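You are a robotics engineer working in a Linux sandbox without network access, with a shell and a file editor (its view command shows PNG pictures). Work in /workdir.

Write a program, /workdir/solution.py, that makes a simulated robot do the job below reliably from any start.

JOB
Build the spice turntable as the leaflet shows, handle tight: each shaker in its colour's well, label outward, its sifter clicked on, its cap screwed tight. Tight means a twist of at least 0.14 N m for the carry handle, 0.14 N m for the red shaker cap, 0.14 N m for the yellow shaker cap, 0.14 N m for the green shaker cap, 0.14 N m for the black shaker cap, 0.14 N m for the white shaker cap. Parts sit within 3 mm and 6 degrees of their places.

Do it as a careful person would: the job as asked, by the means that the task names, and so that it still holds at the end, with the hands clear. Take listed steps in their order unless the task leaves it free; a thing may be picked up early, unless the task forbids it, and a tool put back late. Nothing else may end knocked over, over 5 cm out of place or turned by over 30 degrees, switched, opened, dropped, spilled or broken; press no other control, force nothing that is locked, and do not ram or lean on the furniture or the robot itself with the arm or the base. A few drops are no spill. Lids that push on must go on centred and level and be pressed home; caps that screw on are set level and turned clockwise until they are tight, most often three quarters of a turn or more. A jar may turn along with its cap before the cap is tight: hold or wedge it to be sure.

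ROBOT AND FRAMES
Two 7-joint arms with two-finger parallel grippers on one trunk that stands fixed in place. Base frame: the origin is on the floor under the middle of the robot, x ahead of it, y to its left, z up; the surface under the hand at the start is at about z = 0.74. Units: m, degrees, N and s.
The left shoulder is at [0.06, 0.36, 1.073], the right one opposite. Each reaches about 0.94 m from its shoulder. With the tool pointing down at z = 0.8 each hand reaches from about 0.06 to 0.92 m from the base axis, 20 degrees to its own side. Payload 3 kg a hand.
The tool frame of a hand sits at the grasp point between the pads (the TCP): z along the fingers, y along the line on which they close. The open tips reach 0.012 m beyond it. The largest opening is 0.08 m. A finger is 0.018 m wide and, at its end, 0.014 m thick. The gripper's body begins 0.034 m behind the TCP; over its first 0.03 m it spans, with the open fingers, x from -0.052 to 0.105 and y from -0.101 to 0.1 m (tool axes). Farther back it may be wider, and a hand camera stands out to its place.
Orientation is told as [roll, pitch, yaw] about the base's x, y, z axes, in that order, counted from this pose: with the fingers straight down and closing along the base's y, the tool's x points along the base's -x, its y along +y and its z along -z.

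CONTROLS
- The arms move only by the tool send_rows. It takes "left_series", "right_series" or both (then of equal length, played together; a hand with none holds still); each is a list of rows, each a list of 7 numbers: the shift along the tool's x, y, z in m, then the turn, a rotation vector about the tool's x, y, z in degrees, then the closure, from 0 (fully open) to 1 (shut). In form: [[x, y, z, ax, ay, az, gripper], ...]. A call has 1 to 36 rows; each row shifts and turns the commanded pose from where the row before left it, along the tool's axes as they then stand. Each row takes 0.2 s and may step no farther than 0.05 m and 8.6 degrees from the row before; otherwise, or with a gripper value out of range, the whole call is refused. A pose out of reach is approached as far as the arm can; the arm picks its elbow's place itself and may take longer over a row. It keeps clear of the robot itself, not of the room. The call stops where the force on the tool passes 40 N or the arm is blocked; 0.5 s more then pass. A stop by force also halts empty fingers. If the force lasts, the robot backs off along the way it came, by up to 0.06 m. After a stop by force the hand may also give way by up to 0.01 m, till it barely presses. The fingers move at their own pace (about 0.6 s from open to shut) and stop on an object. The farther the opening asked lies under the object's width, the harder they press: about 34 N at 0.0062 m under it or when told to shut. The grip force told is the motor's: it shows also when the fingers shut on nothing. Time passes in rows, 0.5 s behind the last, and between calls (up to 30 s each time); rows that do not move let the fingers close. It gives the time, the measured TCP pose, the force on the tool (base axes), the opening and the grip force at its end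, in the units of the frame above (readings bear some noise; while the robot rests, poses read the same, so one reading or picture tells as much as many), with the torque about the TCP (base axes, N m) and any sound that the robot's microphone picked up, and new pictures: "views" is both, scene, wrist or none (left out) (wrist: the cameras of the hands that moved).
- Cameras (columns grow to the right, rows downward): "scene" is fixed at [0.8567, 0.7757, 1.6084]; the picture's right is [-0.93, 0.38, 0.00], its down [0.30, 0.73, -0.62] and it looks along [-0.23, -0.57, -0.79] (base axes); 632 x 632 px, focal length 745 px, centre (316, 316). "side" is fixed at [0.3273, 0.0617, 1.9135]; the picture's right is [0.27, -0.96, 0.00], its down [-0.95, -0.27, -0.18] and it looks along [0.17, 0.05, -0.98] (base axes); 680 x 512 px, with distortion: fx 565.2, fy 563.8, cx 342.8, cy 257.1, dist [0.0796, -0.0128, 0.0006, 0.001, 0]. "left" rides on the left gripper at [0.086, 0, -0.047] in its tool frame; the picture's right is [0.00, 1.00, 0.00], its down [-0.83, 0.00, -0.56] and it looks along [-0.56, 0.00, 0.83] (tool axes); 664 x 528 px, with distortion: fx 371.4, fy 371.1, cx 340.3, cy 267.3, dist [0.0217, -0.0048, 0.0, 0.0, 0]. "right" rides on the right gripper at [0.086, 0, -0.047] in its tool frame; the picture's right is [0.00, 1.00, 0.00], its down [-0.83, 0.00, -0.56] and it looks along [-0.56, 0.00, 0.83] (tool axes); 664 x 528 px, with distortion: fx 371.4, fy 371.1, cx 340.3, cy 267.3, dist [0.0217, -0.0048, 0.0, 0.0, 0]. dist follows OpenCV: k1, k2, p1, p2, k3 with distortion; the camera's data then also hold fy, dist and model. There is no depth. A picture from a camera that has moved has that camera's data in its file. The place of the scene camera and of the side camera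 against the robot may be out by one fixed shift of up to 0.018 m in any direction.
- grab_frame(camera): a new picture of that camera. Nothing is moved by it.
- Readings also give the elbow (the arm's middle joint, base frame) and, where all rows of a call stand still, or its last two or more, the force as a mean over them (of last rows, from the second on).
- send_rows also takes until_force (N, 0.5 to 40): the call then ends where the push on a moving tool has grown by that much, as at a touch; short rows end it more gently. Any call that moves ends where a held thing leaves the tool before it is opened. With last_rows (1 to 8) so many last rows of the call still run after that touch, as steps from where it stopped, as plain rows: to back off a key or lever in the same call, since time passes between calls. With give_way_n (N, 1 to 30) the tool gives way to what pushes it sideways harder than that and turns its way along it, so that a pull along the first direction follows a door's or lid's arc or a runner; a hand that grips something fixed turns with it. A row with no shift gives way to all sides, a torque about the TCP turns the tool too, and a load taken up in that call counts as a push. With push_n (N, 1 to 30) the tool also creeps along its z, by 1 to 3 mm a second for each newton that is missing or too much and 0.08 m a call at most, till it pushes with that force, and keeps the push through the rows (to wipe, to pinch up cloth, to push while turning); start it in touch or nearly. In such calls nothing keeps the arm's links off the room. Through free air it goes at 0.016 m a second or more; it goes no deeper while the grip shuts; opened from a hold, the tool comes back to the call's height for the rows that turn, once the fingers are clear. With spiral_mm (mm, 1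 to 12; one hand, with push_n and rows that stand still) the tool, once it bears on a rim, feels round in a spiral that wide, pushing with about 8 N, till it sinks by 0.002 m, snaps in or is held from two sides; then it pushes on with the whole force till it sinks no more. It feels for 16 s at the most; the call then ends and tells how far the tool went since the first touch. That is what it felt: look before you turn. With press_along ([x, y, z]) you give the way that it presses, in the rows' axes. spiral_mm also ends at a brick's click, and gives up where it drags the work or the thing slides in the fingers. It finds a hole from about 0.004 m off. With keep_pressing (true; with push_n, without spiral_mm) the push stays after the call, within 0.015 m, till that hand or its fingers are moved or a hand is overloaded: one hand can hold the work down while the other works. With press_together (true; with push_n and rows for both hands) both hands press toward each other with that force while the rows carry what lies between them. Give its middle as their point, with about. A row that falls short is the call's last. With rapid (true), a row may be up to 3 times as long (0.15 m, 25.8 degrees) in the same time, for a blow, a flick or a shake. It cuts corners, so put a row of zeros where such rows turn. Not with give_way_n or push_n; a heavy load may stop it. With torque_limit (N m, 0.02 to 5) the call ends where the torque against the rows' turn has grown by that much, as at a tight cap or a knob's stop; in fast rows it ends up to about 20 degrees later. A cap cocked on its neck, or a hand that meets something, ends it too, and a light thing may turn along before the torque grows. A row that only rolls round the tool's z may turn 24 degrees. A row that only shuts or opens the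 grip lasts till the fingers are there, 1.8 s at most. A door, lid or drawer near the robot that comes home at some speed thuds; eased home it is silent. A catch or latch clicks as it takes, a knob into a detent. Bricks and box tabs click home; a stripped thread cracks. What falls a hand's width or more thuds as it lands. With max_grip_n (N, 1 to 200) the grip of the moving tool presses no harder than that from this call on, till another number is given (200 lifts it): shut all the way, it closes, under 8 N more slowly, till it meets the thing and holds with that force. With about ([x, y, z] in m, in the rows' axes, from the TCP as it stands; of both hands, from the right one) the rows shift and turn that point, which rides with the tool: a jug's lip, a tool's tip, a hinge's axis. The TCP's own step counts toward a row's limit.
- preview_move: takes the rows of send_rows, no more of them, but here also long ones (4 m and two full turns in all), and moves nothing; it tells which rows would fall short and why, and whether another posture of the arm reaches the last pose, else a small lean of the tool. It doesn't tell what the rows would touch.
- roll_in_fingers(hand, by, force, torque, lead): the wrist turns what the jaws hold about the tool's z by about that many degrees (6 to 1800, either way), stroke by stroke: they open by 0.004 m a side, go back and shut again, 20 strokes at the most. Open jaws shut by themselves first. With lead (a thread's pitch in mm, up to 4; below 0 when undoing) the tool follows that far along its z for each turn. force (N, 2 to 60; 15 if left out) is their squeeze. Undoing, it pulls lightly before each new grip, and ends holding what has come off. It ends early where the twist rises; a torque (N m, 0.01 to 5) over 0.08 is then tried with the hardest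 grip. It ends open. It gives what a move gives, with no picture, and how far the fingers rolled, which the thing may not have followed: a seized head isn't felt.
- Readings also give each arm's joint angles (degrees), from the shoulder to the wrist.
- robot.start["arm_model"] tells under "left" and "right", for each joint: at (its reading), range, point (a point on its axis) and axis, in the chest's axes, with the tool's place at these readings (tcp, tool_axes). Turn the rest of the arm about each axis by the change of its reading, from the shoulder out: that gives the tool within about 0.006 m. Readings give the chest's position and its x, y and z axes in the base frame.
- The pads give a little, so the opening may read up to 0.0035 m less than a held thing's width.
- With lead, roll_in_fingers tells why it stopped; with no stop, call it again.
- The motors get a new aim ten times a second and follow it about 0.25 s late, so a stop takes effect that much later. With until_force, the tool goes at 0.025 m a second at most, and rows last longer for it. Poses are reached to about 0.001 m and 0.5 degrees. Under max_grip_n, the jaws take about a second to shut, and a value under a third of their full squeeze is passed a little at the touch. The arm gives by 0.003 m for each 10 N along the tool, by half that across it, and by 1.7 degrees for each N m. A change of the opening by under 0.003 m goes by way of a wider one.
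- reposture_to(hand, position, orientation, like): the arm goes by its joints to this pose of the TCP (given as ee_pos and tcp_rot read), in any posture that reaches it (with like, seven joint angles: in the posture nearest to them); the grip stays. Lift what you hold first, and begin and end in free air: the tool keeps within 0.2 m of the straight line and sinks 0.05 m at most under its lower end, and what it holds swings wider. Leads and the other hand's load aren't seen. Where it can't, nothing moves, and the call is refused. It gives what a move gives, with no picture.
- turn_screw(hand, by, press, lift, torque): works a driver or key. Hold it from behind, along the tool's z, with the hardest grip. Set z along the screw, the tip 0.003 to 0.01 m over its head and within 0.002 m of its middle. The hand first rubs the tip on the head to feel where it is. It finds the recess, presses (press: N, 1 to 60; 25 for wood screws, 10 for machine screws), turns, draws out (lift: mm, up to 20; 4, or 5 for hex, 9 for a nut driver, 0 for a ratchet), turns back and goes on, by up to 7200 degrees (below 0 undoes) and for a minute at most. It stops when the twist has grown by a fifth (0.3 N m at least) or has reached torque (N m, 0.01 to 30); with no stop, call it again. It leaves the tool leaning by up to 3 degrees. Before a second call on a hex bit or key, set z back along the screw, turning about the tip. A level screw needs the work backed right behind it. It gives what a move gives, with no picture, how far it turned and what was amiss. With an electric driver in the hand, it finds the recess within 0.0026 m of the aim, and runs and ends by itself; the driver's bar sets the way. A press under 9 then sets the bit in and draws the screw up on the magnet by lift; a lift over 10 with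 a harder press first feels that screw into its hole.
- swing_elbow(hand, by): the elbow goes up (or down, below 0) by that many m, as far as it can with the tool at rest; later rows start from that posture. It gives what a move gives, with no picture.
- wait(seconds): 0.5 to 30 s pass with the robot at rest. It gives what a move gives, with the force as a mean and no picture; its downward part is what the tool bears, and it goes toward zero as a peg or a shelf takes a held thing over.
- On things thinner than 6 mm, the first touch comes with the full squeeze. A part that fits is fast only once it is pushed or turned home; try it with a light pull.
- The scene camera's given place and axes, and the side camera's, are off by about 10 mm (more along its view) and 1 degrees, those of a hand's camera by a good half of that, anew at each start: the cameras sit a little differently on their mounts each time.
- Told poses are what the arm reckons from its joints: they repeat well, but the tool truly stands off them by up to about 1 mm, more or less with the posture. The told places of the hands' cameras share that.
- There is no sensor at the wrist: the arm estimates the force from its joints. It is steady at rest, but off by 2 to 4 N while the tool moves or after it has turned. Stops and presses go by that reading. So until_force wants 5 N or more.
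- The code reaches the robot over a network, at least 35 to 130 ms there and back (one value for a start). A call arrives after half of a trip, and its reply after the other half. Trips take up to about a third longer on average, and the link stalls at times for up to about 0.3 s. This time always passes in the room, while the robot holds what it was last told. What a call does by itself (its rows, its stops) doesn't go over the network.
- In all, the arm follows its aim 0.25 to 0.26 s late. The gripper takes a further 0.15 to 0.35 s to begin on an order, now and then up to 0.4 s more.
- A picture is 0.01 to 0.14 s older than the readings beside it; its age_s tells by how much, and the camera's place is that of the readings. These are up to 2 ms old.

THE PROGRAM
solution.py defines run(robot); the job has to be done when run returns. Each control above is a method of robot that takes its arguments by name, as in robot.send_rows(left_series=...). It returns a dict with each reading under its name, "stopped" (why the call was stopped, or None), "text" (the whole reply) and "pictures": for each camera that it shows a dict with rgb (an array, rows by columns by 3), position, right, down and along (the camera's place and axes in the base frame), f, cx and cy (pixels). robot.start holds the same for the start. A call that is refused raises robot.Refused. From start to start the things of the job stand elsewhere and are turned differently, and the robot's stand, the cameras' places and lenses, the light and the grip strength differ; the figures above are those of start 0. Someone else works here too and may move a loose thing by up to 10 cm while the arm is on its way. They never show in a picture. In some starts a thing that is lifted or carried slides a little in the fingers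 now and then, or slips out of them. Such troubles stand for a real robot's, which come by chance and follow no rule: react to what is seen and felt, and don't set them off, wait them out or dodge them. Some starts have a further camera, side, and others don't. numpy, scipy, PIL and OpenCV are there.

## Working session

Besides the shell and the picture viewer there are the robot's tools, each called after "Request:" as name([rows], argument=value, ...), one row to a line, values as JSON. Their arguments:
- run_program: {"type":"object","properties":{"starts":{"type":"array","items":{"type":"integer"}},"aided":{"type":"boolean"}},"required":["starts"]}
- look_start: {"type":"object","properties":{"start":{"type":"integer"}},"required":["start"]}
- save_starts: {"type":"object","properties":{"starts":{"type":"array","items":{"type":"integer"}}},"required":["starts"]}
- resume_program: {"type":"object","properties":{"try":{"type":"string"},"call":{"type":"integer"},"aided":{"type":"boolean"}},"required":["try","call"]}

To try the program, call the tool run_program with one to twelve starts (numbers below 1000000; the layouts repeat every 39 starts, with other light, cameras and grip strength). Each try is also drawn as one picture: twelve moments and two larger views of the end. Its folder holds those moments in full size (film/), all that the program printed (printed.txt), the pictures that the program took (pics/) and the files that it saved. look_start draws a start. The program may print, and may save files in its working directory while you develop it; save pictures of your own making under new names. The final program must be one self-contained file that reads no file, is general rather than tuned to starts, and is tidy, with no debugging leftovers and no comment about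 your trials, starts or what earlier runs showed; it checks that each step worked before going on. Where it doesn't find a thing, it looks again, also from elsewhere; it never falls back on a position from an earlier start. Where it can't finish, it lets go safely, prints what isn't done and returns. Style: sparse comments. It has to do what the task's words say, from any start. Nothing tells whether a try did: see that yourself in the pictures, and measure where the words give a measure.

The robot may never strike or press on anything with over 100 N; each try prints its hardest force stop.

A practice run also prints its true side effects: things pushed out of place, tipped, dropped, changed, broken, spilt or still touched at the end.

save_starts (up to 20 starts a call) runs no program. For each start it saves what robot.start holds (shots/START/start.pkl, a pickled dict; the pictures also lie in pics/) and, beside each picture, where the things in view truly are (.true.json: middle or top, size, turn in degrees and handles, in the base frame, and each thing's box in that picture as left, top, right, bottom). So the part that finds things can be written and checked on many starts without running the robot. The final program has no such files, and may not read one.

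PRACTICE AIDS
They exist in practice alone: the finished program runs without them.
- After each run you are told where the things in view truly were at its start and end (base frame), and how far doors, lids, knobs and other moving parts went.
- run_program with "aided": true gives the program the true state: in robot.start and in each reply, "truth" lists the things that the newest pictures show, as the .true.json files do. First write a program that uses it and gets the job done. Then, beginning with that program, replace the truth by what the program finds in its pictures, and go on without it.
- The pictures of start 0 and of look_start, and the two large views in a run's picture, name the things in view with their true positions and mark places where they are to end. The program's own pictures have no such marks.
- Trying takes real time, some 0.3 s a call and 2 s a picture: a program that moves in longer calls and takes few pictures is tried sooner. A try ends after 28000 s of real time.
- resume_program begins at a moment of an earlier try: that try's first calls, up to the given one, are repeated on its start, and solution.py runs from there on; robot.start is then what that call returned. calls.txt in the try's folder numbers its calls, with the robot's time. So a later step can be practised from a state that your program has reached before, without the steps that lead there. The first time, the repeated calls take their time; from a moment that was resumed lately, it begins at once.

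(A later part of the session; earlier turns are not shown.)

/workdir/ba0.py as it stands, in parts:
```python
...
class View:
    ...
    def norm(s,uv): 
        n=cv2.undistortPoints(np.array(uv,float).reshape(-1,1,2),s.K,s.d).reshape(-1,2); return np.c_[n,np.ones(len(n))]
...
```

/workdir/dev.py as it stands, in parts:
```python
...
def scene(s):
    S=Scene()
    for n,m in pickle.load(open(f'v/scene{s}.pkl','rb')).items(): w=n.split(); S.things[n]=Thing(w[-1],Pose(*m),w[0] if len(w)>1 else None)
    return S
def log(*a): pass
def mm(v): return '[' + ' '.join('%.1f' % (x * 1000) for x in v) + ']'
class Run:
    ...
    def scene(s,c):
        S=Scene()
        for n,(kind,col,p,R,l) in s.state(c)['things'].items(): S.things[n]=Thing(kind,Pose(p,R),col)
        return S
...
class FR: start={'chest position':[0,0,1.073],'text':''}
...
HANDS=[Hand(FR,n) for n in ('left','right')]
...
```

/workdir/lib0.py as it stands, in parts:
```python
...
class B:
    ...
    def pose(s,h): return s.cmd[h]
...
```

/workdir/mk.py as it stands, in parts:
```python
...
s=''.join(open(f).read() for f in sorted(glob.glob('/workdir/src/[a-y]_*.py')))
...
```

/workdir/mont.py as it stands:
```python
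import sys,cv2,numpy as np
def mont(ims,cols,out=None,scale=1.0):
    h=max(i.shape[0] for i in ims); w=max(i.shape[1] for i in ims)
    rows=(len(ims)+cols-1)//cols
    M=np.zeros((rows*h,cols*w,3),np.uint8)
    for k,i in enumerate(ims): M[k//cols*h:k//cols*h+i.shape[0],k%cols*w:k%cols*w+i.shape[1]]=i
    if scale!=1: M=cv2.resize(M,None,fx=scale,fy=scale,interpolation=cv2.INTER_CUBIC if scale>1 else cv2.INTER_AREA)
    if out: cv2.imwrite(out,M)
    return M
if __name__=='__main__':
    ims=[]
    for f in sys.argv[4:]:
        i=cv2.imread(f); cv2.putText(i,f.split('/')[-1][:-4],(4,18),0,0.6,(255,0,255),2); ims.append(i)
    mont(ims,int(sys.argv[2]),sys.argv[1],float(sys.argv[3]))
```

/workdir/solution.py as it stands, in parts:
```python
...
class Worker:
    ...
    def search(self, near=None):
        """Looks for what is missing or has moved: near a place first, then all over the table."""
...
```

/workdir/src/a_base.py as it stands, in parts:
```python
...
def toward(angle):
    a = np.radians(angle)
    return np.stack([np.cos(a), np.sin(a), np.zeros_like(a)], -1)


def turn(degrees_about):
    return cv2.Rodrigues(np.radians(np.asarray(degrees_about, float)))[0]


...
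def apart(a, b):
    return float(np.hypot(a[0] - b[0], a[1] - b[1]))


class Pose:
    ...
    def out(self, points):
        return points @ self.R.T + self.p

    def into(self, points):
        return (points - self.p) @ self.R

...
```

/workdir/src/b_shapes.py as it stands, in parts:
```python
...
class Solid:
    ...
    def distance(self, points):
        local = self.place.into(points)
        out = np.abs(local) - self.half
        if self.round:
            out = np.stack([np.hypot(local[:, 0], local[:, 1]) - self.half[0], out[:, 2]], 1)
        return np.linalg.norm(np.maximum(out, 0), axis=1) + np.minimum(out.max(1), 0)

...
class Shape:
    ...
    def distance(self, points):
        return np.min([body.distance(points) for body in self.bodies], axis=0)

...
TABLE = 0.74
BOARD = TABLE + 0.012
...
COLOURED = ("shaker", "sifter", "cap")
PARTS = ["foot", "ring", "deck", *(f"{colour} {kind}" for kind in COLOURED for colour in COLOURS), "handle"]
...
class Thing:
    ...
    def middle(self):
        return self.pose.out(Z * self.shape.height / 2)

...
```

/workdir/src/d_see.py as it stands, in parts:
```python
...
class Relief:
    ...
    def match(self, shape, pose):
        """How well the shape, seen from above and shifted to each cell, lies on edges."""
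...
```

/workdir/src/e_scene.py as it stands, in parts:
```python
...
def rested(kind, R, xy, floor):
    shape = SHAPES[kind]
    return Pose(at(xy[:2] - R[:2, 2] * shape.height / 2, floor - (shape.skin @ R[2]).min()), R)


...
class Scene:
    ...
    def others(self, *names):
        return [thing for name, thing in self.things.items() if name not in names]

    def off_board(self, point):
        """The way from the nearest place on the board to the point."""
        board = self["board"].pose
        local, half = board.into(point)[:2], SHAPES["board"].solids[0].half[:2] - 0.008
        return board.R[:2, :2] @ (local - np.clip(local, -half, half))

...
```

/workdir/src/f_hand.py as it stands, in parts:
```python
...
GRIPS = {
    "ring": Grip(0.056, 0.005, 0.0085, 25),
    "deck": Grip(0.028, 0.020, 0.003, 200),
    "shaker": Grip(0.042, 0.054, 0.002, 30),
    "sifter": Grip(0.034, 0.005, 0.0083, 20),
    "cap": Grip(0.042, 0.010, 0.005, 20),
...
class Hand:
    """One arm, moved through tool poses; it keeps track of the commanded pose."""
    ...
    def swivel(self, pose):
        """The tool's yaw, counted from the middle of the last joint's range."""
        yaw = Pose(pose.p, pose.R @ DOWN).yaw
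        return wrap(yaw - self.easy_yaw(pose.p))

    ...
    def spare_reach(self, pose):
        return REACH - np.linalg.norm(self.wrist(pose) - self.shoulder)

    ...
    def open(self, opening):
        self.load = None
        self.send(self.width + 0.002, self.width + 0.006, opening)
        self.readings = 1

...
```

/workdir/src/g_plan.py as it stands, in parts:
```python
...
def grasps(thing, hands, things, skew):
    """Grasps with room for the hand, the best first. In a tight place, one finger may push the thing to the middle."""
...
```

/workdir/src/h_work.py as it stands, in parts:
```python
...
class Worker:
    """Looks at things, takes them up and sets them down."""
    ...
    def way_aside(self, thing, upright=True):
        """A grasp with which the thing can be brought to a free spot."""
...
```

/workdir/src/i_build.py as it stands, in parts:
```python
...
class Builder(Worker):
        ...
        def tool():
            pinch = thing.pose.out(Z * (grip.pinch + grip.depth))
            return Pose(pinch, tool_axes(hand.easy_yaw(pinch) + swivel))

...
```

```bash
cd /workdir && for d in runs/044_start*; do echo == $d; grep stroke $d/log.txt | awk '$9!="0.00"{printf "%s:%s ",$7,$9} END{print ""}'; done; grep stroke runs/044_start9/log.txt | head -14 | cut -c1-150;  grep stroke runs/044_start9/log.txt | tail -5 | cut -c1-150
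```

```text
== runs/044_start11
551:0.36 551:0.65 550:0.39 550:0.46 550:0.55 1446:0.34 
== runs/044_start12
551:0.33 550:0.38 551:0.25 587:0.31 551:0.30 551:0.43 1446:0.35 
== runs/044_start15

== runs/044_start16
441:0.01 550:0.25 586:0.47 511:-0.02 547:0.25 582:0.41 205:0.02 551:0.27 586:0.39 307:0.05 550:0.39 551:0.31 777:-0.01 1295:-0.03 1446:0.36 
== runs/044_start17
551:0.41 551:0.34 551:0.22 586:0.25 551:0.24 586:0.37 551:0.14 586:0.29 1445:0.32 
== runs/044_start19
551:0.27 587:0.38 551:0.18 587:0.29 551:0.34 551:0.23 587:0.38 551:0.37 1446:0.21 1481:0.25 
== runs/044_start8
551:0.47 551:0.40 551:0.26 586:0.21 551:0.27 586:0.34 550:0.23 586:0.24 1446:0.23 1481:0.23 
== runs/044_start9
551:0.40 551:0.37 551:0.24 587:0.18 622:0.20 658:0.32 550:0.31 551:0.43 1446:0.30 
520 543   stroke to -135 turned 262 twist 0.00 True ([0.682, 0.289, 0.867], 87.0, 0, -110.0, 180.0)
526 559   stroke to -118 turned 515 twist 0.00 True ([0.682, 0.289, 0.865], -166.0, 0, -109.0, 179.0)
533 570   stroke to 15 turned 551 twist 0.40 True ([0.684, 0.294, 0.864], 161.0, 0, -116.0, 174.0)
561 608   stroke to -135 turned 267 twist 0.00 True ([0.699, 0.224, 0.867], -43.0, 0, -45.0, 174.0)
567 623   stroke to -113 turned 515 twist 0.00 True ([0.7, 0.224, 0.865], 69.0, 0, -44.0, 174.0)
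574 633   stroke to -94 turned 551 twist 0.37 True ([0.698, 0.225, 0.864], 39.0, 0, -47.0, 172.0)
602 669   stroke to -135 turned 273 twist 0.00 True ([0.752, 0.331, 0.867], -173.0, 0, 168.0, 170.0)
608 684   stroke to -107 turned 515 twist 0.00 True ([0.753, 0.33, 0.865], -54.0, 0, 168.0, 169.0)
615 693   stroke to -74 turned 551 twist 0.24 True ([0.755, 0.33, 0.864], -89.0, 0, 163.0, 166.0)
622 703   stroke to -76 turned 587 twist 0.18 True ([0.76, 0.328, 0.864], -93.0, 0, 160.0, 161.0)
629 712   stroke to -80 turned 622 twist 0.20 True ([0.764, 0.327, 0.864], -98.0, 0, 154.0, 157.0)
636 722   stroke to -84 turned 658 twist 0.32 True ([0.768, 0.325, 0.864], -102.0, 0, 151.0, 152.0)
691 790   stroke to -135 turned 267 twist 0.00 True ([0.75, 0.209, 0.867], -90.0, 0, 7.0, 153.0)
697 805   stroke to -113 turned 515 twist 0.00 True ([0.752, 0.209, 0.865], 23.0, 0, 9.0, 155.0)
817 988   stroke to -135 turned 802 twist 0.00 True 
823 1006   stroke to -135 turned 1073 twist 0.00 True 
829 1023   stroke to -135 turned 1343 twist 0.00 True 
835 1033   stroke to 68 turned 1410 twist 0.00 True 
842 1043   stroke to -5 turned 1446 twist 0.30 True 
```

View /workdir/runs/044_start17/final.jpg

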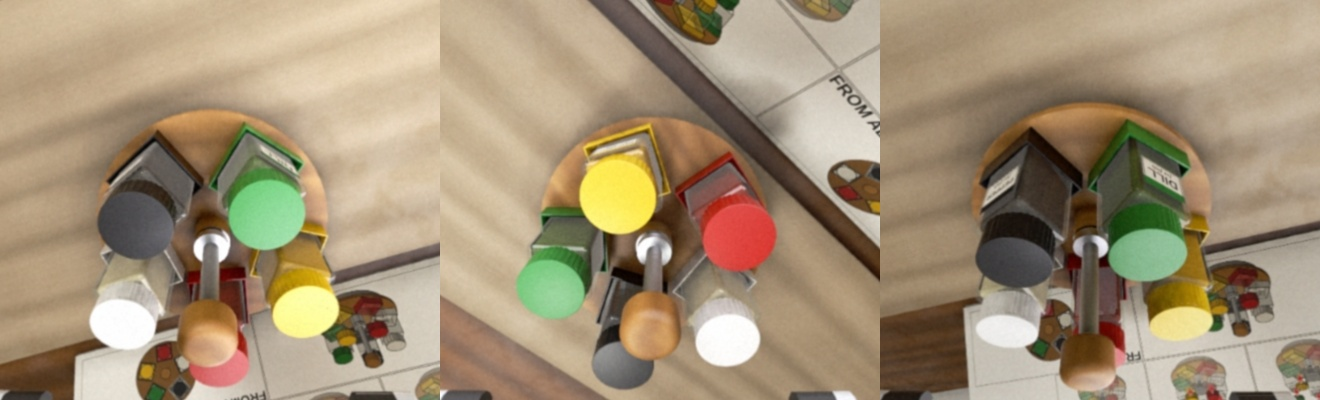

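```bash
cd /workdir && grep -h -c "" runs/*/log.txt | wc -l; grep -E "TROUBLE" runs/0[3-4]*/log.txt | sed -E 's/runs\/([0-9]+_start[0-9]+)\/log.txt:[0-9]+ [0-9]+ TROUBLE/\1/' | uniq -c | cut -c1-120 | grep -E "slipped|not where it should" ; python3 - <<'E'
import glob,re
import numpy as np
for f in sorted(glob.glob('runs/0[34]*/log.txt')):
    last={}
    for l in open(f):
        m=re.match(r'\d+ \d+ (found|refound) ([a-z ]+) \[([^\]]+)\]',l)
        if m:
            p=np.array(m.group(3).split(),float)
            if m.group(1)=='refound' and m.group(2) in last and np.linalg.norm(p-last[m.group(2)])>0.01: print(f[5:17],m.group(2),last[m.group(2)],(p-last[m.group(2)]).round(3),np.linalg.norm((p-last[m.group(2)])[:2]).round(3))
            last[m.group(2)]=p
E
cat dev.py | head -70; cat mk.py
```

```text
64
      1 030_start2 the white cap was not where it should be
      1 032_start12 the black cap slipped out of the fingers
      1 032_start18 the red cap was not where it should be
      1 032_start18 the white cap was not where it should be
      1 032_start18 the black cap was not where it should be
      7 037_start18 the red shaker was not where it should be
      1 041_start10 the ring was not where it should be
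      1 041_start4 the yellow shaker was not where it should be
      1 043_start11 the white shaker slipped out of the fingers
      1 044_start11 the black shaker was not where it should be
      1 044_start12 the deck slipped out of the fingers
      1 044_start12 the white shaker slipped out of the fingers
      2 044_start15 the black shaker slipped out of the fingers
      1 044_start15 the white cap was not where it should be
      1 044_start17 the black shaker was not where it should be
      1 044_start8 the red shaker was not where it should be
030_start2/l white cap [ 0.779 -0.22   0.758] [-0.182  0.148  0.004] 0.235
032_start18/ red cap [ 0.728 -0.078  0.762] [-0.049 -0.08   0.   ] 0.094
032_start18/ black cap [ 0.833 -0.284  0.75 ] [-0.379  0.009  0.   ] 0.379
037_start18/ red shaker [ 0.551 -0.017  0.773] [-0.161 -0.092  0.02 ] 0.185
037_start18/ red shaker [ 0.39  -0.108  0.793] [ 0.024 -0.51  -0.029] 0.511
037_start18/ red shaker [ 0.414 -0.618  0.764] [-0.024  0.509  0.027] 0.51
041_start10/ ring [0.805 0.201 0.757] [-0.009  0.084  0.   ] 0.084
041_start4/l yellow shaker [0.567 0.407 0.793] [0.084 0.005 0.   ] 0.084
044_start11/ black shaker [0.551 0.181 0.793] [-0.003  0.055  0.   ] 0.055
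044_start15/ white cap [ 0.861 -0.202  0.751] [ 0.096 -0.016  0.   ] 0.097
044_start17/ black shaker [0.688 0.242 0.793] [-0.319  0.115 -0.012] 0.339
044_start8/l red shaker [0.42  0.367 0.761] [0.005 0.155 0.02 ] 0.155
044_start8/l handle [0.433 0.278 0.755] [0.002 0.014 0.002] 0.014
import glob,pickle,time,sys,json,os
exec(''.join(open(f).read() for f in sorted(glob.glob('/workdir/src/[a-y]_*.py'))))
from mont import mont
np.set_printoptions(suppress=True,precision=4,linewidth=200)
class FH:
    def __init__(s,n): s.name=n; s.mount=Pose(); s.width=.08; s.cast=np.zeros(3); s.load=None
CAM=Pose(LENS,np.array([[0,1,0],[-.827,0,-.562],[-.562,0,.827]]).T)
def mkview(p,h,width=None):
    A=Rotation.from_matrix(np.array([p['right'],p['down'],p['along']]).T).as_matrix()
    h.pose=Pose(p['position'],A)@CAM.inverse(); h.width=width or p.get('width',.08); return View(p,h)
NAMES={'turntable foot':'foot','bearing ring':'ring','turntable deck':'deck','chili shaker':'red shaker','mustard shaker':'yellow shaker','dill shaker':'green shaker','pepper shaker':'black shaker','garlic shaker':'white shaker','carry handle':'handle'}
def nm(n): return NAMES.get(n,n.replace('shaker cap','cap'))
STARTS=(0,2,3,5,8,11,12,18)
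def load(s,recal=False):
    S,T=pickle.load(open(f'runs/013_start{s}/survey.pkl','rb')); H={n:FH(n) for n in('left','right')}
    V=[mkview(p,H[p['hand']]) for p in S if p['hand'] in H]; f=f'v/cal{s}.pkl'
    if recal or not os.path.exists(f):
        t=time.time(); n=calibrate(list(H.values()),V,Thing('foot',Pose(at(T['turntable foot']['centre'],.752)))); pickle.dump([(h.mount.p,h.mount.R) for h in H.values()],open(f,'wb'))
        print(s,n,round(time.time()-t,1),[(np.round(h.mount.p*1000,1),np.round(Rotation.from_matrix(h.mount.R).as_rotvec(degrees=True),2)) for h in H.values()])
    for h,m in zip(H.values(),pickle.load(open(f,'rb'))): h.mount=Pose(*m)
    for h in H.values(): h.cast=paint(at(T['turntable foot']['centre'],.77)+toward(np.arange(0,360,10.))*.045,[v for v in V if v.hand is h])*(1,1,0)
    return V,{nm(n):t for n,t in T.items()},H
def crop(v,t,size=330,others=(),dots=True,zoom=1.3):
    P,A=t.shape.outline(t.pose.into(v.camera.p)); P=t.pose.out(P); sh=v.shows(P,others); u=v.proj(P) if 0 else v.project(P[sh] if sh.any() else P)
    c=(u.min(0)+u.max(0))/2; s=size/(np.ptp(u,axis=0).max()*zoom+1)
    im=cv2.warpAffine(v.rgb[...,::-1],np.array([[s,0,size/2-s*c[0]],[0,s,size/2-s*c[1]]]),(size,size),flags=cv2.INTER_CUBIC)
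    if dots:
        for p in (u-c)*s+size/2: cv2.circle(im,(round(p[0]),round(p[1])),1,(255,255,0),-1)
    return im

DBG=[]
def scene(s):
    S=Scene()
    for n,m in pickle.load(open(f'v/scene{s}.pkl','rb')).items(): w=n.split(); S.things[n]=Thing(w[-1],Pose(*m),w[0] if len(w)>1 else None)
    return S
def log(*a): pass
def mm(v): return '[' + ' '.join('%.1f' % (x * 1000) for x in v) + ']'
class Run:
    def __init__(s,name):
        s.d=glob.glob(f'/workdir/runs/{name}')[0]; s.v={}
        with open(s.d+'/views.pkl','rb') as f:
            try:
                while 1: r=pickle.load(f); s.v[r['call']]=r
            except EOFError: pass
        fs=sorted((f for f in glob.glob(s.d+'/pics/*.png') if f.endswith(('left.png','right.png'))),key=lambda f:int(os.path.basename(f).split('_')[0])); s.files=dict(zip(sorted(s.v),fs[-len(s.v):]))
        s.states=sorted(int(f.split('_')[-1][:-4]) for f in glob.glob(s.d+'/state_*')); s.H={n:FH(n) for n in('left','right')}
        if s.states:
            for h,(p,R,c) in zip(s.H.values(),s.state(s.states[0])['hands']): h.mount=Pose(p,R); h.cast=c
    def state(s,c): return pickle.load(open(s.d+'/state_%d.pkl'%max([k for k in s.states if k<=c] or s.states[:1]),'rb'))
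    def scene(s,c):
        S=Scene()
        for n,(kind,col,p,R,l) in s.state(c)['things'].items(): S.things[n]=Thing(kind,Pose(p,R),col)
        return S
    def view(s,c,load=False):
        r=s.v[c]; h=s.H[r['hand']]; h.pose=Pose(*r['tool']); h.width=r['width']; p=dict(r['pic']); p['rgb']=cv2.imread(s.files[c])[...,::-1].copy()
        v=View(p,h); v.rec=r
        if r['load']: v.held=Thing(r['load'][0].split()[-1],v.tool@Pose(*r['load'][1:])); v.load=v.held if load else None
        return v
class FR: start={'chest position':[0,0,1.073],'text':''}
for n in ('left','right'): FR.start.update({n+'_tcp_rot':[0,0,0],n+'_ee_pos':[.5,.3 if n=='left' else -.3,1],n+'_wrist_force':[0,0,0],n+'_torque':[0,0,0],n+'_gripper_width':.08,n+'_joint angles':[0]*7})
HANDS=[Hand(FR,n) for n in ('left','right')]
View.rgb=property(lambda v:(v.tone/128-25).clip(0,255).astype(np.uint8))
import glob,sys
a=sys.argv[1:]
s=''.join(open(f).read() for f in sorted(glob.glob('/workdir/src/[a-y]_*.py')))
if a==['final']: s=''.join(l for l in s.splitlines(True) if not l.rstrip().endswith('#D')).replace('#F ','')
else: s+=open('/workdir/src/z_debug.py').read()+'RESUME = %r\n'%('/workdir/runs/%s/state_%s.pkl'%tuple(a) if a else None)
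open('/workdir/solution.py','w').write(s); compile(s,'s','exec'); print(len(s.splitlines()),'lines')
```

```bash
cd /workdir && grep -nE "black shaker" runs/044_start17/log.txt | grep -vE "label|confirm.* 0\.[5-9]" | cut -c1-160 | head -14; echo; awk '$1>=305 && $1<=342' runs/044_start8/log.txt | cut -c1-170; grep -B3 -A6 "slipped" runs/032_start12/log.txt runs/043_start11/log.txt | cut -c18-200
```

```text
24:96 72 found black shaker [0.688 0.242 0.793] tilt 0 match 0.49 err [0.5 1.2 0.4] tilt 0 dyaw -90
48:128 141 pick black shaker left tool [0.688 0.242 0.808] swivel -35 lean [ 0. -0.  0.] open 0.058
50:134 145   confirm black shaker [0.1 -0.3 0.0] 0.47 1
52:134 145   seen False black shaker [0.687 0.242 0.793] tilt 0 match 0.50 err [0.4 1.1 0.4] tilt 0 dyaw -1
54:140 152   hold black shaker [-0.4 0.3 -0.4] [-0.4 0.1 -0.3] [-0.  -0.3  0. ] 0.53 0.48 true-seen ('[-1.3 -0.6 0.8]', 0) 
55:141 152 set down black shaker [0.441 0.421 0.796] swivel 6 lean [-0. -0.  0.]
162:350 359 pick black shaker left tool [0.441 0.421 0.796] swivel 6 lean [0. 0. 0.] open 0.058
163:353 361   confirm black shaker [0.1 -0.5 0.0] 0.05 1
164:365 369 review ['black shaker']
165:365 369 refound black shaker [0.369 0.357 0.781] tilt 0 match 0.56 err [0.7 1.2 -0.2] tilt 0 dyaw -90
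166:365 369 TROUBLE the black shaker was not where it should be
173:376 375 pick black shaker left tool [0.369 0.357 0.796] swivel 32 lean [ 0. -0.  0.] open 0.058
177:382 379   seen False black shaker [0.369 0.357 0.781] tilt 0 match 0.53 err [0.9 1.2 -0.2] tilt 0 dyaw -90
179:388 385   hold black shaker [0.0 0.3 -0.1] [-0.5 -0.0 -0.3] [-0.  -0.4  0.1] 0.52 0.54 true-seen ('[0.5 0.2 0.4]', 0) 

340 337 review ['handle']
340 337 refound handle [0.435 0.292 0.757] tilt 91 match 0.57
340 337 TROUBLE the red shaker was not where it should be
log.txt-912 1052   hold black cap [0.3 -0.0 0.8] [-1.9 -0.1 3.1] [-0.  -5.7 -0.1] 0.7 0.3 true-seen ('[-7.4 -21.9 35.0]', 4) SLID
log.txt-913 1052 set down black cap [ 0.5   -0.159  0.755] swivel -24 lean [-0.  0.  0.]
log.txt-915 1054    stop right stopped in row 1 (right hand): the held thing left the tool; the commanded pose is now the measured one [-0.5 0.3 10.2] [-0.1 -0.2 29.9] [1.7 0.  0.9]
log.txt:915 1054 TROUBLE the black cap slipped out of the fingers
log.txt-929 1063 review ['black cap']
log.txt-929 1063 refound black cap [ 0.514 -0.178  0.749] tilt 0 match 0.70 err [0.4 0.8 -1.0] tilt 0 dyaw -0
log.txt-931 1063 pick black cap right tool [ 0.514 -0.178  0.754] swivel -67 lean [ 0. -0.  0.] open 0.058
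log.txt-934 1081   confirm black cap [0.8 -0.7 -0.0] 0.66 1
log.txt-937 1083   confirm black cap [-0.5 -0.3 -0.0] 0.78 1
log.txt-937 1083   confirm black cap [0.3 0.1 -0.1] 0.71 2

log.txt-260 267   seen False white shaker [ 0.741 -0.017  0.793] tilt 0 match 0.52 err [-0.7 0.9 0.3] tilt 0 dyaw 1
log.txt-263 273   shut 0.0422 [-2.5 -0.9 -0.4]
log.txt-265 276    stop left stopped in row 3 (left hand): the held thing left the tool; the commanded pose is now the measured one [-0.3 -0.4 -0.3] [-0.  -0.2 -0.1] [-2.2 -0.1 -1.2]
log.txt:265 276 TROUBLE the white shaker slipped out of the fingers
log.txt-279 287 review ['white shaker']
log.txt-279 287 refound white shaker [ 0.742 -0.015  0.793] tilt 0 match 0.52 err [-0.9 0.9 0.2] tilt 0 dyaw 90
log.txt-282 290   confirm white shaker [0.2 -0.3 -0.0] 0.46 1
log.txt-282 290 label white shaker [-0.  0. nan nan]
log.txt-285 293   confirm white shaker [-0.2 0.1 -0.1] 0.48 2
log.txt-285 293 label white shaker [-0.  0.  0. nan]
```

```bash
cd /workdir && grep -nE "red shaker|handle" runs/044_start8/log.txt | cut -c1-170 | head -32
```

```text
14:94 71 found handle [0.433 0.278 0.755] tilt 88 match 0.58
23:94 71 found red shaker [0.42  0.367 0.761] tilt 90 match 0.56 err [-0.8 0.3 -0.5] tilt 90 dyaw -91
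28:94 71 label red shaker [ nan 0.02 0.01 0.21]
91:216 212 pick red shaker left tool [0.407 0.368 0.762] swivel 41 lean [  0. -10.   0.] open 0.058
92:219 217   confirm red shaker [-0.3 0.0 0.2] 0.57 1
93:222 218   confirm red shaker [1.3 0.1 0.2] 0.54 1
94:222 218   confirm red shaker [-0.6 -0.1 0.3] 0.53 2
95:222 218   seen False red shaker [0.421 0.367 0.761] tilt 89 match 0.53 err [-0.5 0.3 0.2] tilt 90 dyaw 180
97:228 225   hold red shaker [0.2 0.2 0.0] [-0.2 0.1 0.0] [ 0.  -0.1  0.1] 0.59 0.49 true-seen ('[-1.0 -0.4 0.5]', 90) 
98:229 225 set down red shaker [0.401 0.469 0.765] swivel -20 lean [-6. -6.  0.]
101:238 236 pick red shaker left tool [0.401 0.47  0.764] swivel -20 lean [-15. -14.   0.] open 0.058
102:241 237   confirm red shaker [-0.4 -0.3 -0.3] 0.66 1
103:244 239   confirm red shaker [0.7 -1.0 -0.3] 0.69 1
104:244 239   confirm red shaker [-0.3 0.3 0.1] 0.65 2
105:244 239   seen False red shaker [0.41  0.459 0.761] tilt 90 match 0.65 err [-1.0 -0.0 0.3] tilt 90 dyaw -179
107:250 246   hold red shaker [0.3 0.0 0.2] [0.1 0.0 0.1] [-0.   0.2 -0.3] 0.59 0.58 true-seen ('[-1.3 -0.2 0.4]', 90) 
108:251 246 set down red shaker [0.43  0.518 0.795] swivel -68 lean [69.  0.  0.]
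116:263 262 pick red shaker left tool [0.43  0.52  0.796] swivel 22 lean [0. 0. 0.] open 0.058
117:266 265   confirm red shaker [-3.6 0.3 -0.0] 0.28 1
120:280 279 review ['red shaker', 'handle']
121:280 279 refound red shaker [0.425 0.522 0.781] tilt 0 match 0.62 err [-0.2 0.1 -0.3] tilt 0 dyaw -0
124:340 337 review ['handle']
125:340 337 refound handle [0.435 0.292 0.757] tilt 91 match 0.57
126:340 337 TROUBLE the red shaker was not where it should be
127:343 345   confirm red shaker [0.5 -0.2 0.0] 0.62 1
128:343 345 label red shaker [ nan  nan 0.01 0.01]
129:346 348   confirm red shaker [-0.2 0.0 0.1] 0.56 2
130:346 348 label red shaker [0.17 0.01 0.01 0.01]
131:347 348 pick red shaker left tool [0.425 0.522 0.796] swivel 20 lean [-0. -0.  0.] open 0.058
132:350 351   confirm red shaker [-0.3 -0.1 -0.0] 0.6 1
133:353 352   confirm red shaker [-0.0 0.1 0.0] 0.66 1
134:353 352   confirm red shaker [0.0 -0.1 0.0] 0.63 2
```

```bash
cd /workdir && cat > t12.py <<'E'
from dev import *
rng=np.random.default_rng(0); n=bad=0; t0=time.time()
for r in ('044_start8','044_start9','044_start11','044_start12','044_start15','044_start16','044_start17','044_start19','041_start4','041_start6','041_start7','041_start10','041_start13'):
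    R=Run(r); S=R.scene(0); ghost=Thing('turntable',S['foot'].pose)
    for name in PARTS[1:]:
        if name not in S.things: continue
        k=S[name]; 
        for i in range(6):
            xy=k.middle+toward(rng.uniform(0,360))*rng.uniform(.04,.1)
            off=np.linalg.norm(S.off_board(xy))
            if 0<off<k.shape.radius+.008: continue
            m=Thing(k.kind,rested(k.kind,k.pose.R if k.pose.tilt>60 else turn(Z*k.pose.yaw),xy,TABLE if off else BOARD),k.colour)
            if any(min(o.distance(m.skin).min(),m.distance(o.skin).min())<.005 for o in S.others('board',name) if apart(o.middle,xy)<.4): continue
            fixed=[S['board'],S['leaflet'],S['foot'] if k.kind in('ring','deck') else ghost]
            if fixed[2].distance(m.skin).min()<.005: continue
            n+=1
            if not next(grasps(m,HANDS,fixed,76),None):
                bad+=1; print(r,name,m.middle.round(3),'reach',min(apart(h.shoulder,xy) for h in HANDS).__round__(3),'leaf',S['leaflet'].distance(m.skin).min().round(3),'tt',fixed[2].distance(m.skin).min().round(3),flush=True)
print(n,bad,time.time()-t0)
E
OMP_NUM_THREADS=1 timeout 560 python3 t12.py
```

```text
044_start8 red shaker [0.373 0.325 0.761] reach 0.315 leaf 0.398 tt 0.195
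044_start8 red shaker [0.362 0.358 0.761] reach 0.302 leaf 0.408 tt 0.215
044_start8 green sifter [ 0.939 -0.05   0.744] reach 0.932 leaf 0.067 tt 0.256
044_start8 red cap [0.675 0.1   0.762] reach 0.667 leaf 0.121 tt 0.005
044_start8 red cap [0.593 0.144 0.762] reach 0.575 leaf 0.202 tt 0.008
044_start9 red cap [0.828 0.141 0.762] reach 0.798 leaf 0.019 tt 0.041
044_start9 white cap [ 0.918 -0.023  0.75 ] reach 0.922 leaf 0.052 tt 0.228
044_start9 white cap [ 0.963 -0.111  0.75 ] reach 0.937 leaf 0.14 tt 0.326
044_start9 white cap [ 0.957 -0.098  0.75 ] reach 0.934 leaf 0.127 tt 0.313
044_start9 white cap [ 0.973 -0.099  0.75 ] reach 0.949 leaf 0.128 tt 0.321
044_start11 black sifter [ 0.874 -0.048  0.744] reach 0.872 leaf 0.007 tt 0.175
044_start11 black sifter [ 0.93  -0.141  0.744] reach 0.897 leaf 0.101 tt 0.282
044_start11 black sifter [ 0.917 -0.056  0.744] reach 0.909 leaf 0.015 tt 0.209
044_start12 black shaker [0.818 0.219 0.793] reach 0.771 leaf 0.012 tt 0.01
044_start12 white shaker [ 0.928 -0.186  0.781] reach 0.885 leaf 0.072 tt 0.235
044_start12 white shaker [ 0.913 -0.164  0.781] reach 0.875 leaf 0.05 tt 0.209
044_start15 white sifter [ 0.943 -0.13   0.744] reach 0.913 leaf 0.124 tt 0.272
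044_start15 white cap [ 0.927 -0.146  0.75 ] reach 0.893 leaf 0.136 tt 0.276
044_start15 white cap [ 0.949 -0.241  0.75 ] reach 0.897 leaf 0.231 tt 0.373
044_start16 green sifter [ 0.961 -0.055  0.744] reach 0.951 leaf 0.032 tt 0.274
044_start16 green sifter [ 0.926 -0.121  0.744] reach 0.898 leaf 0.099 tt 0.303
044_start17 green cap [ 0.911 -0.122  0.75 ] reach 0.884 leaf 0.012 tt 0.181
044_start19 yellow shaker [0.382 0.386 0.761] reach 0.323 leaf 0.443 tt 0.278
044_start19 white sifter [ 0.955 -0.165  0.744] reach 0.917 leaf 0.078 tt 0.286
041_start6 black cap [0.882 0.031 0.75 ] reach 0.885 leaf 0.065 tt 0.191
041_start6 white cap [ 0.921 -0.084  0.75 ] reach 0.904 leaf 0.18 tt 0.307
041_start7 yellow sifter [ 0.82  -0.063  0.744] reach 0.816 leaf 0.006 tt 0.155
041_start7 yellow sifter [ 0.939 -0.099  0.744] reach 0.917 leaf 0.042 tt 0.255
041_start7 white sifter [ 0.822 -0.063  0.744] reach 0.817 leaf 0.006 tt 0.156
041_start10 yellow sifter [ 0.934 -0.209  0.744] reach 0.887 leaf 0.037 tt 0.211
807 30 154.92341709136963
```

```bash
cd /workdir && cat > t13.py <<'E'
from dev import *
S=Run('044_start15').scene(674); h=HANDS[1]
W=Worker(FR); W.scene=S; W.can_follow=lambda *a:True; Hand.can_follow=lambda *a:True
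for kind in ('cap','sifter','shaker','handle','ring'):
    for r in np.arange(.865,.94,.005):
        m=Thing(kind,rested(kind,turn(Z*10),h.shoulder+toward(8.)*r,TABLE),'white' if kind in COLOURED else None); S.things[m.name]=m
        g=next(grasps(m,[h],S.others(m.name),76),None)
        if not g: break
        w=W.way_aside(m); last=(kind,r.round(3),'pitch',round(180-g.tool.tilt),'swivel',round(h.swivel(g.tool)),'spare',h.spare_reach(g.tool).round(4),mm(g.tool.into(m.pose.out(Z*GRIPS[kind].pinch))),bool(w))
        print(*last)
    del S.things[m.name]
E
OMP_NUM_THREADS=1 timeout 560 python3 t13.py; grep -A12 "pick green sifter right" runs/044_start16/log.txt | cut -c1-180 | head -14;  grep -A12 "pick black sifter right" runs/044_start11/log.txt | cut -c1-180 | head -14
```

```text
cap 0.865 pitch 35 swivel 122 spare 0.0024 [-0.9 -0.0 6.2] True
cap 0.87 pitch 40 swivel 122 spare 0.0028 [-1.9 -0.0 7.3] True
cap 0.875 pitch 45 swivel 122 spare 0.0009 [-2.1 -0.0 7.1] True
cap 0.88 pitch 45 swivel 137 spare -0.0031 [-2.1 0.0 7.1] True
cap 0.885 pitch 45 swivel 137 spare -0.0079 [-2.1 0.0 7.1] True
cap 0.89 pitch 45 swivel 137 spare -0.0126 [-2.1 0.0 7.1] True
sifter 0.865 pitch 35 swivel 122 spare 0.0044 [-2.6 -0.0 12.0] True
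sifter 0.87 pitch 35 swivel 137 spare 0.0012 [-2.6 0.0 12.0] True
sifter 0.875 pitch 40 swivel 137 spare 0.001 [-2.9 -0.0 11.7] True
sifter 0.88 pitch 45 swivel 137 spare -0.0013 [-3.2 0.0 11.5] True
sifter 0.885 pitch 45 swivel 137 spare -0.006 [-3.2 0.0 11.5] True
sifter 0.89 pitch 45 swivel 137 spare -0.0108 [-3.2 0.0 11.5] True
shaker 0.865 pitch 30 swivel -43 spare 0.0051 [-0.0 -0.0 2.0] True
shaker 0.87 pitch 30 swivel -43 spare 0.0002 [-0.0 -0.0 2.0] True
shaker 0.875 pitch 35 swivel -43 spare 0.0028 [-0.0 -0.0 2.0] True
shaker 0.88 pitch 40 swivel -43 spare 0.0034 [-0.0 -0.0 2.0] True
shaker 0.885 pitch 45 swivel 137 spare 0.0018 [0.0 0.0 2.0] True
shaker 0.89 pitch 50 swivel 137 spare -0.0019 [-0.0 -0.0 2.0] True
shaker 0.895 pitch 50 swivel 137 spare -0.0067 [-0.0 -0.0 2.0] True
shaker 0.9 pitch 50 swivel 137 spare -0.0115 [-0.0 -0.0 2.0] True
handle 0.865 pitch 25 swivel -43 spare 0.0017 [-0.0 -0.0 1.0] True
handle 0.87 pitch 30 swivel -28 spare 0.004 [0.0 0.0 1.0] True
handle 0.875 pitch 30 swivel -43 spare 0.0023 [0.0 -0.0 1.0] True
handle 0.88 pitch 35 swivel -28 spare 0.0026 [0.0 0.0 1.0] True
handle 0.885 pitch 35 swivel -43 spare 0.001 [0.0 -0.0 1.0] True
handle 0.89 pitch 40 swivel -43 spare 0.0027 [0.0 -0.0 1.0] True
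handle 0.895 pitch 45 swivel -43 spare 0.0022 [0.0 -0.0 1.0] True
handle 0.9 pitch 50 swivel -43 spare -0.0004 [-0.0 -0.0 1.0] True
handle 0.905 pitch 50 swivel -43 spare -0.0052 [-0.0 -0.0 1.0] True
handle 0.91 pitch 50 swivel -43 spare -0.0101 [-0.0 -0.0 1.0] True
ring 0.865 pitch 35 swivel 122 spare 0.0045 [-2.6 0.0 12.2] True
ring 0.87 pitch 35 swivel 137 spare 0.0013 [-2.6 -0.0 12.2] True
ring 0.875 pitch 40 swivel 137 spare 0.0012 [-2.9 -0.0 11.9] True
ring 0.88 pitch 45 swivel 137 spare -0.0011 [-3.2 -0.0 11.7] True
ring 0.885 pitch 45 swivel 137 spare -0.0059 [-3.2 -0.0 11.7] True
ring 0.89 pitch 45 swivel 137 spare -0.0106 [-3.2 -0.0 11.7] True
539 577 pick green sifter right tool [ 0.898 -0.101  0.756] swivel 147 lean [ 20. -35.   0.] open 0.08
542 582   confirm green sifter [-0.3 0.9 0.0] 0.78 1
545 584   confirm green sifter [-0.7 -0.6 0.0] 0.8 1
545 584   confirm green sifter [0.3 0.3 0.1] 0.68 2
545 584   seen False green sifter [ 0.893 -0.082  0.744] tilt 0 match 0.68 err [-0.4 0.2 0.3] tilt 0 dyaw 0
548 589   shut 0.033 [0.4 0.1 0.5]
551 591   hold green sifter [0.2 -0.1 -0.1] [0.2 0.1 0.2] [0.  0.1 0. ] 0.78 0.87 true-seen ('[0.7 0.2 0.5]', 0) 
552 591 set down green sifter [ 0.668 -0.035  0.768] swivel 47 lean [-34. -20.   0.]
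556 599    press 2.4 [-2.3 -1.3  7. ] False
557 600   landed 0.1
559 602   let go [-1.4 2.0 11.9] 0.87 ('[0.3 -0.0 1.0]', 0) 
563 607 pick green sifter left tool [ 0.67  -0.04   0.765] swivel 3 lean [0. 0. 0.] open 0.05
566 611   confirm green sifter [-0.0 -1.3 -0.0] 0.86 1
413 404 pick black sifter right tool [ 0.898 -0.118  0.756] swivel 149 lean [ 20. -35.   0.] open 0.08
416 409   confirm black sifter [0.4 0.6 -0.0] 0.8 1
419 410   confirm black sifter [0.2 -0.5 -0.0] 0.72 1
419 410   confirm black sifter [-0.1 0.2 -0.0] 0.74 2
419 410   seen False black sifter [ 0.894 -0.098  0.745] tilt 0 match 0.74 err [-0.5 0.7 0.7] tilt 0 dyaw 0
422 416   shut 0.0327 [ 1.1 -0.2  0.8]
425 418   hold black sifter [2.9 0.6 2.7] [-0.2 -0.4 -0.4] [ 0.  -0.1  0. ] 0.66 0.86 true-seen ('[-0.1 -0.2 0.0]', 0) 
426 418 set down black sifter [ 0.365 -0.083  0.757] swivel 33 lean [-31. -18.   0.]
430 426    press 2.5 [ 0.5 -2.8  7.4] False
431 427   landed -0.1
433 428   let go [-0.2 -0.0 15.4] 0.75 ('[-0.2 -0.1 0.2]', 0) 
437 433 pick black sifter left tool [ 0.369 -0.09   0.753] swivel -5 lean [0. 0. 0.] open 0.05
440 437   confirm black sifter [-0.1 0.8 0.0] 0.68 1
```

```bash
cd /workdir && cat > margins.py <<'E'
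import glob,re,sys,collections
import numpy as np
D=collections.defaultdict(list)
for f in sorted(sum((glob.glob(f'runs/{a}*/log.txt') for a in sys.argv[1:]),[])):
    r=f.split('/')[1].replace('_start',':')
    for l in open(f):
        c=l.split()[0]
        m=re.search(r'(follow|inspect) \[([^\]]*)\] (?:\w+ )?(\w+) \[.*match ([\d.]+)',l)
        if m: D[m[1],m[3]].append((float(m[4]),r,c)); D[m[1]+' -dz',m[3]].append((-float(m[2].split()[2]),r,c))
        m=re.search(r' base (?:\w+ )?(\w+) \[[^\]]*\] \S+ ([\d.]+)',l)
        if m: D['base',m[1]].append((float(m[2]),r,c))
        m=re.search(r' confirm (?:\w+ )?(\w+) \[[^\]]*\] ([\d.]+)',l)
        if m and float(m[2])>.2: D['confirm',m[1]].append((float(m[2]),r,c))
        m=re.search(r' hold (?:\w+ )?(\w+) \[[^\]]*\] \[[^\]]*\] \[[^\]]*\] ([\d.]+) ([\d.]+)',l)
        if m: D['hold',m[1]].append((round(float(m[3])/float(m[2]),2),r,c))
        m=re.search(r'\d found (?:\w+ )?(\w+) \[.*match ([\d.]+)',l)
        if m: D['found',m[1]].append((float(m[2]),r,c))
        m=re.search(r' down (\S+) \[',l)
        if m and 'set down' not in l: D['-down',''].append((-abs(float(m[1])),r,c))
for k in sorted(D):
    v=sorted(D[k]); print(*k,len(v),'med',v[len(v)//2][0],'|',' '.join('%.2f(%s@%s)'%x for x in v[:3]))
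E
python3 margins.py 041 044; python3 -m pyflakes solution.py 2>&1 | head; python3 mk.py final; awk 'length>120' solution.py | wc -l; python3 mk.py
```

```text
-down  276 med -0.5 | -17.60(044:17@254) -16.10(041:7@299) -15.90(044:17@259)
base deck 293 med 0.66 | 0.15(041:15@925) 0.17(041:15@867) 0.18(041:15@809)
base foot 16 med 0.7 | 0.57(044:17@172) 0.62(041:7@164) 0.65(041:15@261)
base shaker 78 med 0.55 | 0.45(044:17@568) 0.46(044:15@573) 0.47(041:10@632)
base sifter 64 med 0.84 | 0.71(041:15@734) 0.73(041:7@856) 0.77(041:10@996)
confirm cap 387 med 0.89 | 0.56(044:9@649) 0.61(044:16@851) 0.61(044:9@478)
confirm deck 51 med 0.81 | 0.72(041:10@197) 0.73(041:7@181) 0.75(041:7@184)
confirm foot 34 med 0.66 | 0.54(041:16@123) 0.58(041:9@145) 0.58(044:9@122)
confirm handle 42 med 0.73 | 0.60(041:13@770) 0.63(041:7@214) 0.63(041:7@217)
confirm ring 48 med 0.88 | 0.83(041:13@104) 0.84(041:7@150) 0.84(044:11@156)
confirm shaker 379 med 0.58 | 0.28(044:8@266) 0.40(044:15@398) 0.43(044:15@422)
confirm sifter 348 med 0.9 | 0.62(044:12@625) 0.63(044:19@482) 0.64(044:19@482)
follow cap 228 med 0.88 | 0.40(041:4@661) 0.46(041:9@627) 0.47(041:4@668)
follow deck 16 med 0.84 | 0.78(041:9@198) 0.80(041:6@180) 0.81(041:13@153)
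follow handle 92 med 0.83 | 0.70(044:8@984) 0.70(044:8@991) 0.73(041:6@844)
follow ring 16 med 0.9 | 0.87(044:16@171) 0.88(041:15@268) 0.88(044:12@171)
follow shaker 80 med 0.55 | 0.41(041:15@352) 0.45(044:19@285) 0.46(044:15@449)
follow sifter 78 med 0.9 | 0.80(041:9@484) 0.80(044:11@514) 0.83(041:15@517)
follow -dz cap 228 med 1.8 | -1.80(041:4@655) -0.30(044:16@627) -0.20(041:10@715)
follow -dz deck 16 med -1.3 | -1.70(041:16@176) -1.60(044:16@199) -1.50(041:13@153)
follow -dz handle 92 med 0.5 | -1.40(041:6@807) -1.10(044:9@806) -0.90(044:19@918)
follow -dz ring 16 med -1.1 | -1.60(041:10@184) -1.40(041:16@148) -1.40(044:11@177)
follow -dz shaker 80 med -0.3 | -1.70(041:13@267) -1.20(041:16@207) -1.10(041:13@215)
follow -dz sifter 78 med 0.1 | -0.40(041:10@468) -0.40(041:15@570) -0.40(041:4@460)
found board 16 med 0.59 | 0.49(044:15@94) 0.52(044:12@94) 0.52(044:19@94)
found cap 80 med 0.73 | 0.58(044:15@94) 0.59(041:6@96) 0.59(041:6@96)
found deck 16 med 0.7 | 0.63(041:15@191) 0.65(041:6@96) 0.65(041:7@94)
found foot 16 med 0.63 | 0.58(041:7@94) 0.59(041:13@94) 0.59(044:19@94)
found handle 16 med 0.71 | 0.58(044:8@94) 0.61(041:10@98) 0.63(041:7@94)
found leaflet 16 med 0.8 | 0.54(041:6@96) 0.60(041:10@98) 0.62(041:9@94)
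found ring 16 med 0.84 | 0.71(041:6@96) 0.72(044:19@94) 0.77(044:16@94)
found shaker 80 med 0.48 | 0.37(044:16@94) 0.39(041:7@94) 0.39(044:12@94)
found sifter 80 med 0.7 | 0.46(044:16@94) 0.48(041:16@94) 0.52(044:16@94)
hold cap 143 med 0.97 | 0.74(044:9@754) 0.75(041:15@956) 0.76(044:11@766)
hold deck 16 med 0.99 | 0.95(041:7@192) 0.97(041:9@191) 0.98(041:13@146)
hold handle 14 med 0.95 | 0.84(041:13@784) 0.88(044:11@877) 0.89(041:6@796)
hold ring 16 med 0.98 | 0.94(041:10@175) 0.94(041:4@195) 0.94(041:7@164)
hold shaker 112 med 0.95 | 0.57(044:15@300) 0.76(041:13@233) 0.76(044:15@442)
hold sifter 116 med 1.0 | 0.75(044:12@607) 0.76(044:19@570) 0.77(041:13@388)
inspect cap 60 med 0.78 | 0.65(044:16@999) 0.66(044:12@1037) 0.68(044:16@999)
inspect handle 12 med 0.7 | 0.58(044:8@1003) 0.63(044:16@999) 0.63(044:19@972)
inspect -dz cap 60 med 0.2 | -0.50(044:17@1095) -0.40(041:4@938) -0.40(044:12@1037)
inspect -dz handle 12 med 0.4 | -0.70(041:13@843) -0.50(044:12@1037) -0.40(041:4@938)
python3.13: No module named pyflakes
1743 lines
12
1827 lines
```

```bash
cd /workdir && awk '$1>=236 && $1<=285' runs/044_start17/log.txt | cut -c1-170; echo; awk '$1>=286 && $1<=312' runs/041_start7/log.txt | cut -c1-170; grep -h "  down" runs/04[14]*/log.txt | awk '$4>2||$4<-2{printf "%s ",$4}'; grep -E "follow" runs/041_start4/log.txt | sed -n '13,24p' | cut -c1-150
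```

```text
237 244    press 2.3 [-0.8  2.9  4.3] False
238 245   down 15.2 [-0.9 -0.2 14.7]
245 250   hold green shaker [-0.9 -0.1 -0.3] [-0.7 0.3 -0.4] [-0.  -0.4  0.1] 0.53 0.51 true-seen ('[-0.7 -1.0 0.5]', 0) 
245 250   base deck [0.1 -0.1 0.1] 0.3 0.76 2
245 250   true deck [0.741 0.121 0.793] tilt 0 match 0.82 err [0.5 0.7 -0.5] tilt 0 dyaw 0
246 251   above [-0.6 0.5 22.3]
248 253    press 2.2 [-1.6 -0.4  2.5] False
249 254   down 14.2 [-0.6 0.9 14.3]
251 256   above [0.1 0.3 21.5]
253 258    press 2.2 [-3.2  1.6  4.5] False
254 258   down 17.6 [-0.4 0.1 17.4]
256 260   above [0.2 -0.1 21.6]
258 262    press 2.1 [-3.3  1.5  4.3] False
259 263   down 15.9 [-0.2 0.3 15.8]
261 265   above [0.7 0.4 21.7]
263 267    press 2.0 [-2.   0.3  2.6] False
264 268   down 14.0 [-0.3 0.1 13.7]
266 270   above [0.2 0.1 22.2]
268 273    press 2.3 [-1.4  0.4  4.3] False
269 274   down 0.4 [0.2 0.6 0.6]
272 277   follow [0.3 0.5 0.6] green shaker [0.684 0.143 0.827] tilt 0 match 0.55 err [-0.2 1.0 0.1] tilt 0 dyaw -1
272 277 checkpoint
275 279   confirm white shaker [0.6 0.8 -0.0] 0.51 1
275 279 label white shaker [-0.    0.23   nan   nan]
276 279 pick white shaker left tool [ 0.494 -0.25   0.797] swivel -39 lean [0. 0. 0.] open 0.058
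279 281   confirm white shaker [0.4 -0.0 -0.0] 0.62 1
282 283   confirm white shaker [-0.1 0.5 -0.1] 0.56 1
282 283   confirm white shaker [0.0 -0.3 -0.1] 0.57 2
282 283   seen False white shaker [ 0.495 -0.249  0.782] tilt 0 match 0.57 err [1.1 1.1 0.7] tilt 0 dyaw 1
285 288   shut 0.042 [-2.3  0.   1.1]

290 307   hold black shaker [-0.2 0.2 -0.0] [-0.6 -0.2 -0.4] [-0.  -0.4  0.1] 0.51 0.49 true-seen ('[0.2 -0.1 0.5]', 0) 
290 307   base deck [-0.3 -0.1 0.3] -0.1 0.66 2
290 307   true deck [0.692 0.17  0.792] tilt 0 match 0.79 err [1.2 0.0 -0.9] tilt 0 dyaw -0
291 308   above [-0.1 -0.6 22.0]
293 311    press 2.3 [-5.6 -0.1  4.7] False
294 312   down 13.8 [-0.4 -0.2 13.8]
296 314   above [0.5 0.2 22.7]
298 316    press 1.6 [-5.   0.3  5.6] False
299 317   down 16.1 [-0.3 -0.4 16.1]
301 319   above [0.2 -0.4 22.0]
303 321    press 2.4 [-6.4  1.8  3.7] False
304 322   down 14.9 [-0.2 -0.7 15.0]
306 324   above [0.6 0.7 22.1]
308 327    press 2.3 [-1.2  1.2  5.4] False
309 328   down 0.7 [0.0 0.8 0.9]
312 330   follow [1.5 2.4 0.8] black shaker [0.632 0.166 0.827] tilt 0 match 0.49 err [3.0 1.1 -0.1] tilt 0 dyaw 1
312 330 checkpoint
3.3 2.7 14.4 13.8 16.1 14.9 2.1 15.2 14.2 17.6 15.9 14.0 13.1 614 670   follow [0.7 0.1 -2.9] red cap [0.679 0.22  0.867] tilt 0 match 0.92 err [1.5 1.3 -0.1] tilt 0 dyaw 0
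620 686   follow [0.1 0.2 -1.9] red cap [0.68  0.22  0.865] tilt 0 match 0.92 err [0.5 0.5 -0.0] tilt 0 dyaw 0
627 697   follow [0.2 6.6 -0.3] red cap [0.68  0.227 0.865] tilt 0 match 0.92 err [0.7 1.0 0.7] tilt 0 dyaw 0
655 734   follow [10.8 2.8 1.8] white cap [0.739 0.284 0.872] tilt 0 match 0.55
661 750   follow [6.8 0.5 -2.3] white cap [0.746 0.284 0.87 ] tilt 0 match 0.40
668 760   follow [-0.7 2.1 -1.7] white cap [0.745 0.286 0.868] tilt 0 match 0.47
675 771   follow [4.0 -3.3 -3.0] white cap [0.749 0.283 0.865] tilt 0 match 0.84
732 846   follow [0.3 1.1 -2.8] yellow cap [0.696 0.177 0.867] tilt 0 match 0.88 err [1.4 1.0 0.1] tilt 0 dyaw -0
738 864   follow [0.7 1.1 -2.1] yellow cap [0.697 0.178 0.865] tilt 0 match 0.87 err [1.1 1.1 -0.0] tilt 0 dyaw -0
745 874   follow [-3.9 3.4 -0.8] yellow cap [0.693 0.181 0.864] tilt 0 match 0.89 err [1.2 1.5 0.2] tilt 0 dyaw -0
775 920   follow [0.4 1.1 -2.7] green cap [0.764 0.163 0.867] tilt 0 match 0.86 err [0.4 0.7 0.1] tilt 0 dyaw 0
781 936   follow [0.9 1.0 -2.0] green cap [0.765 0.164 0.865] tilt 0 match 0.85 err [1.3 0.6 0.1] tilt 0 dyaw -0
```

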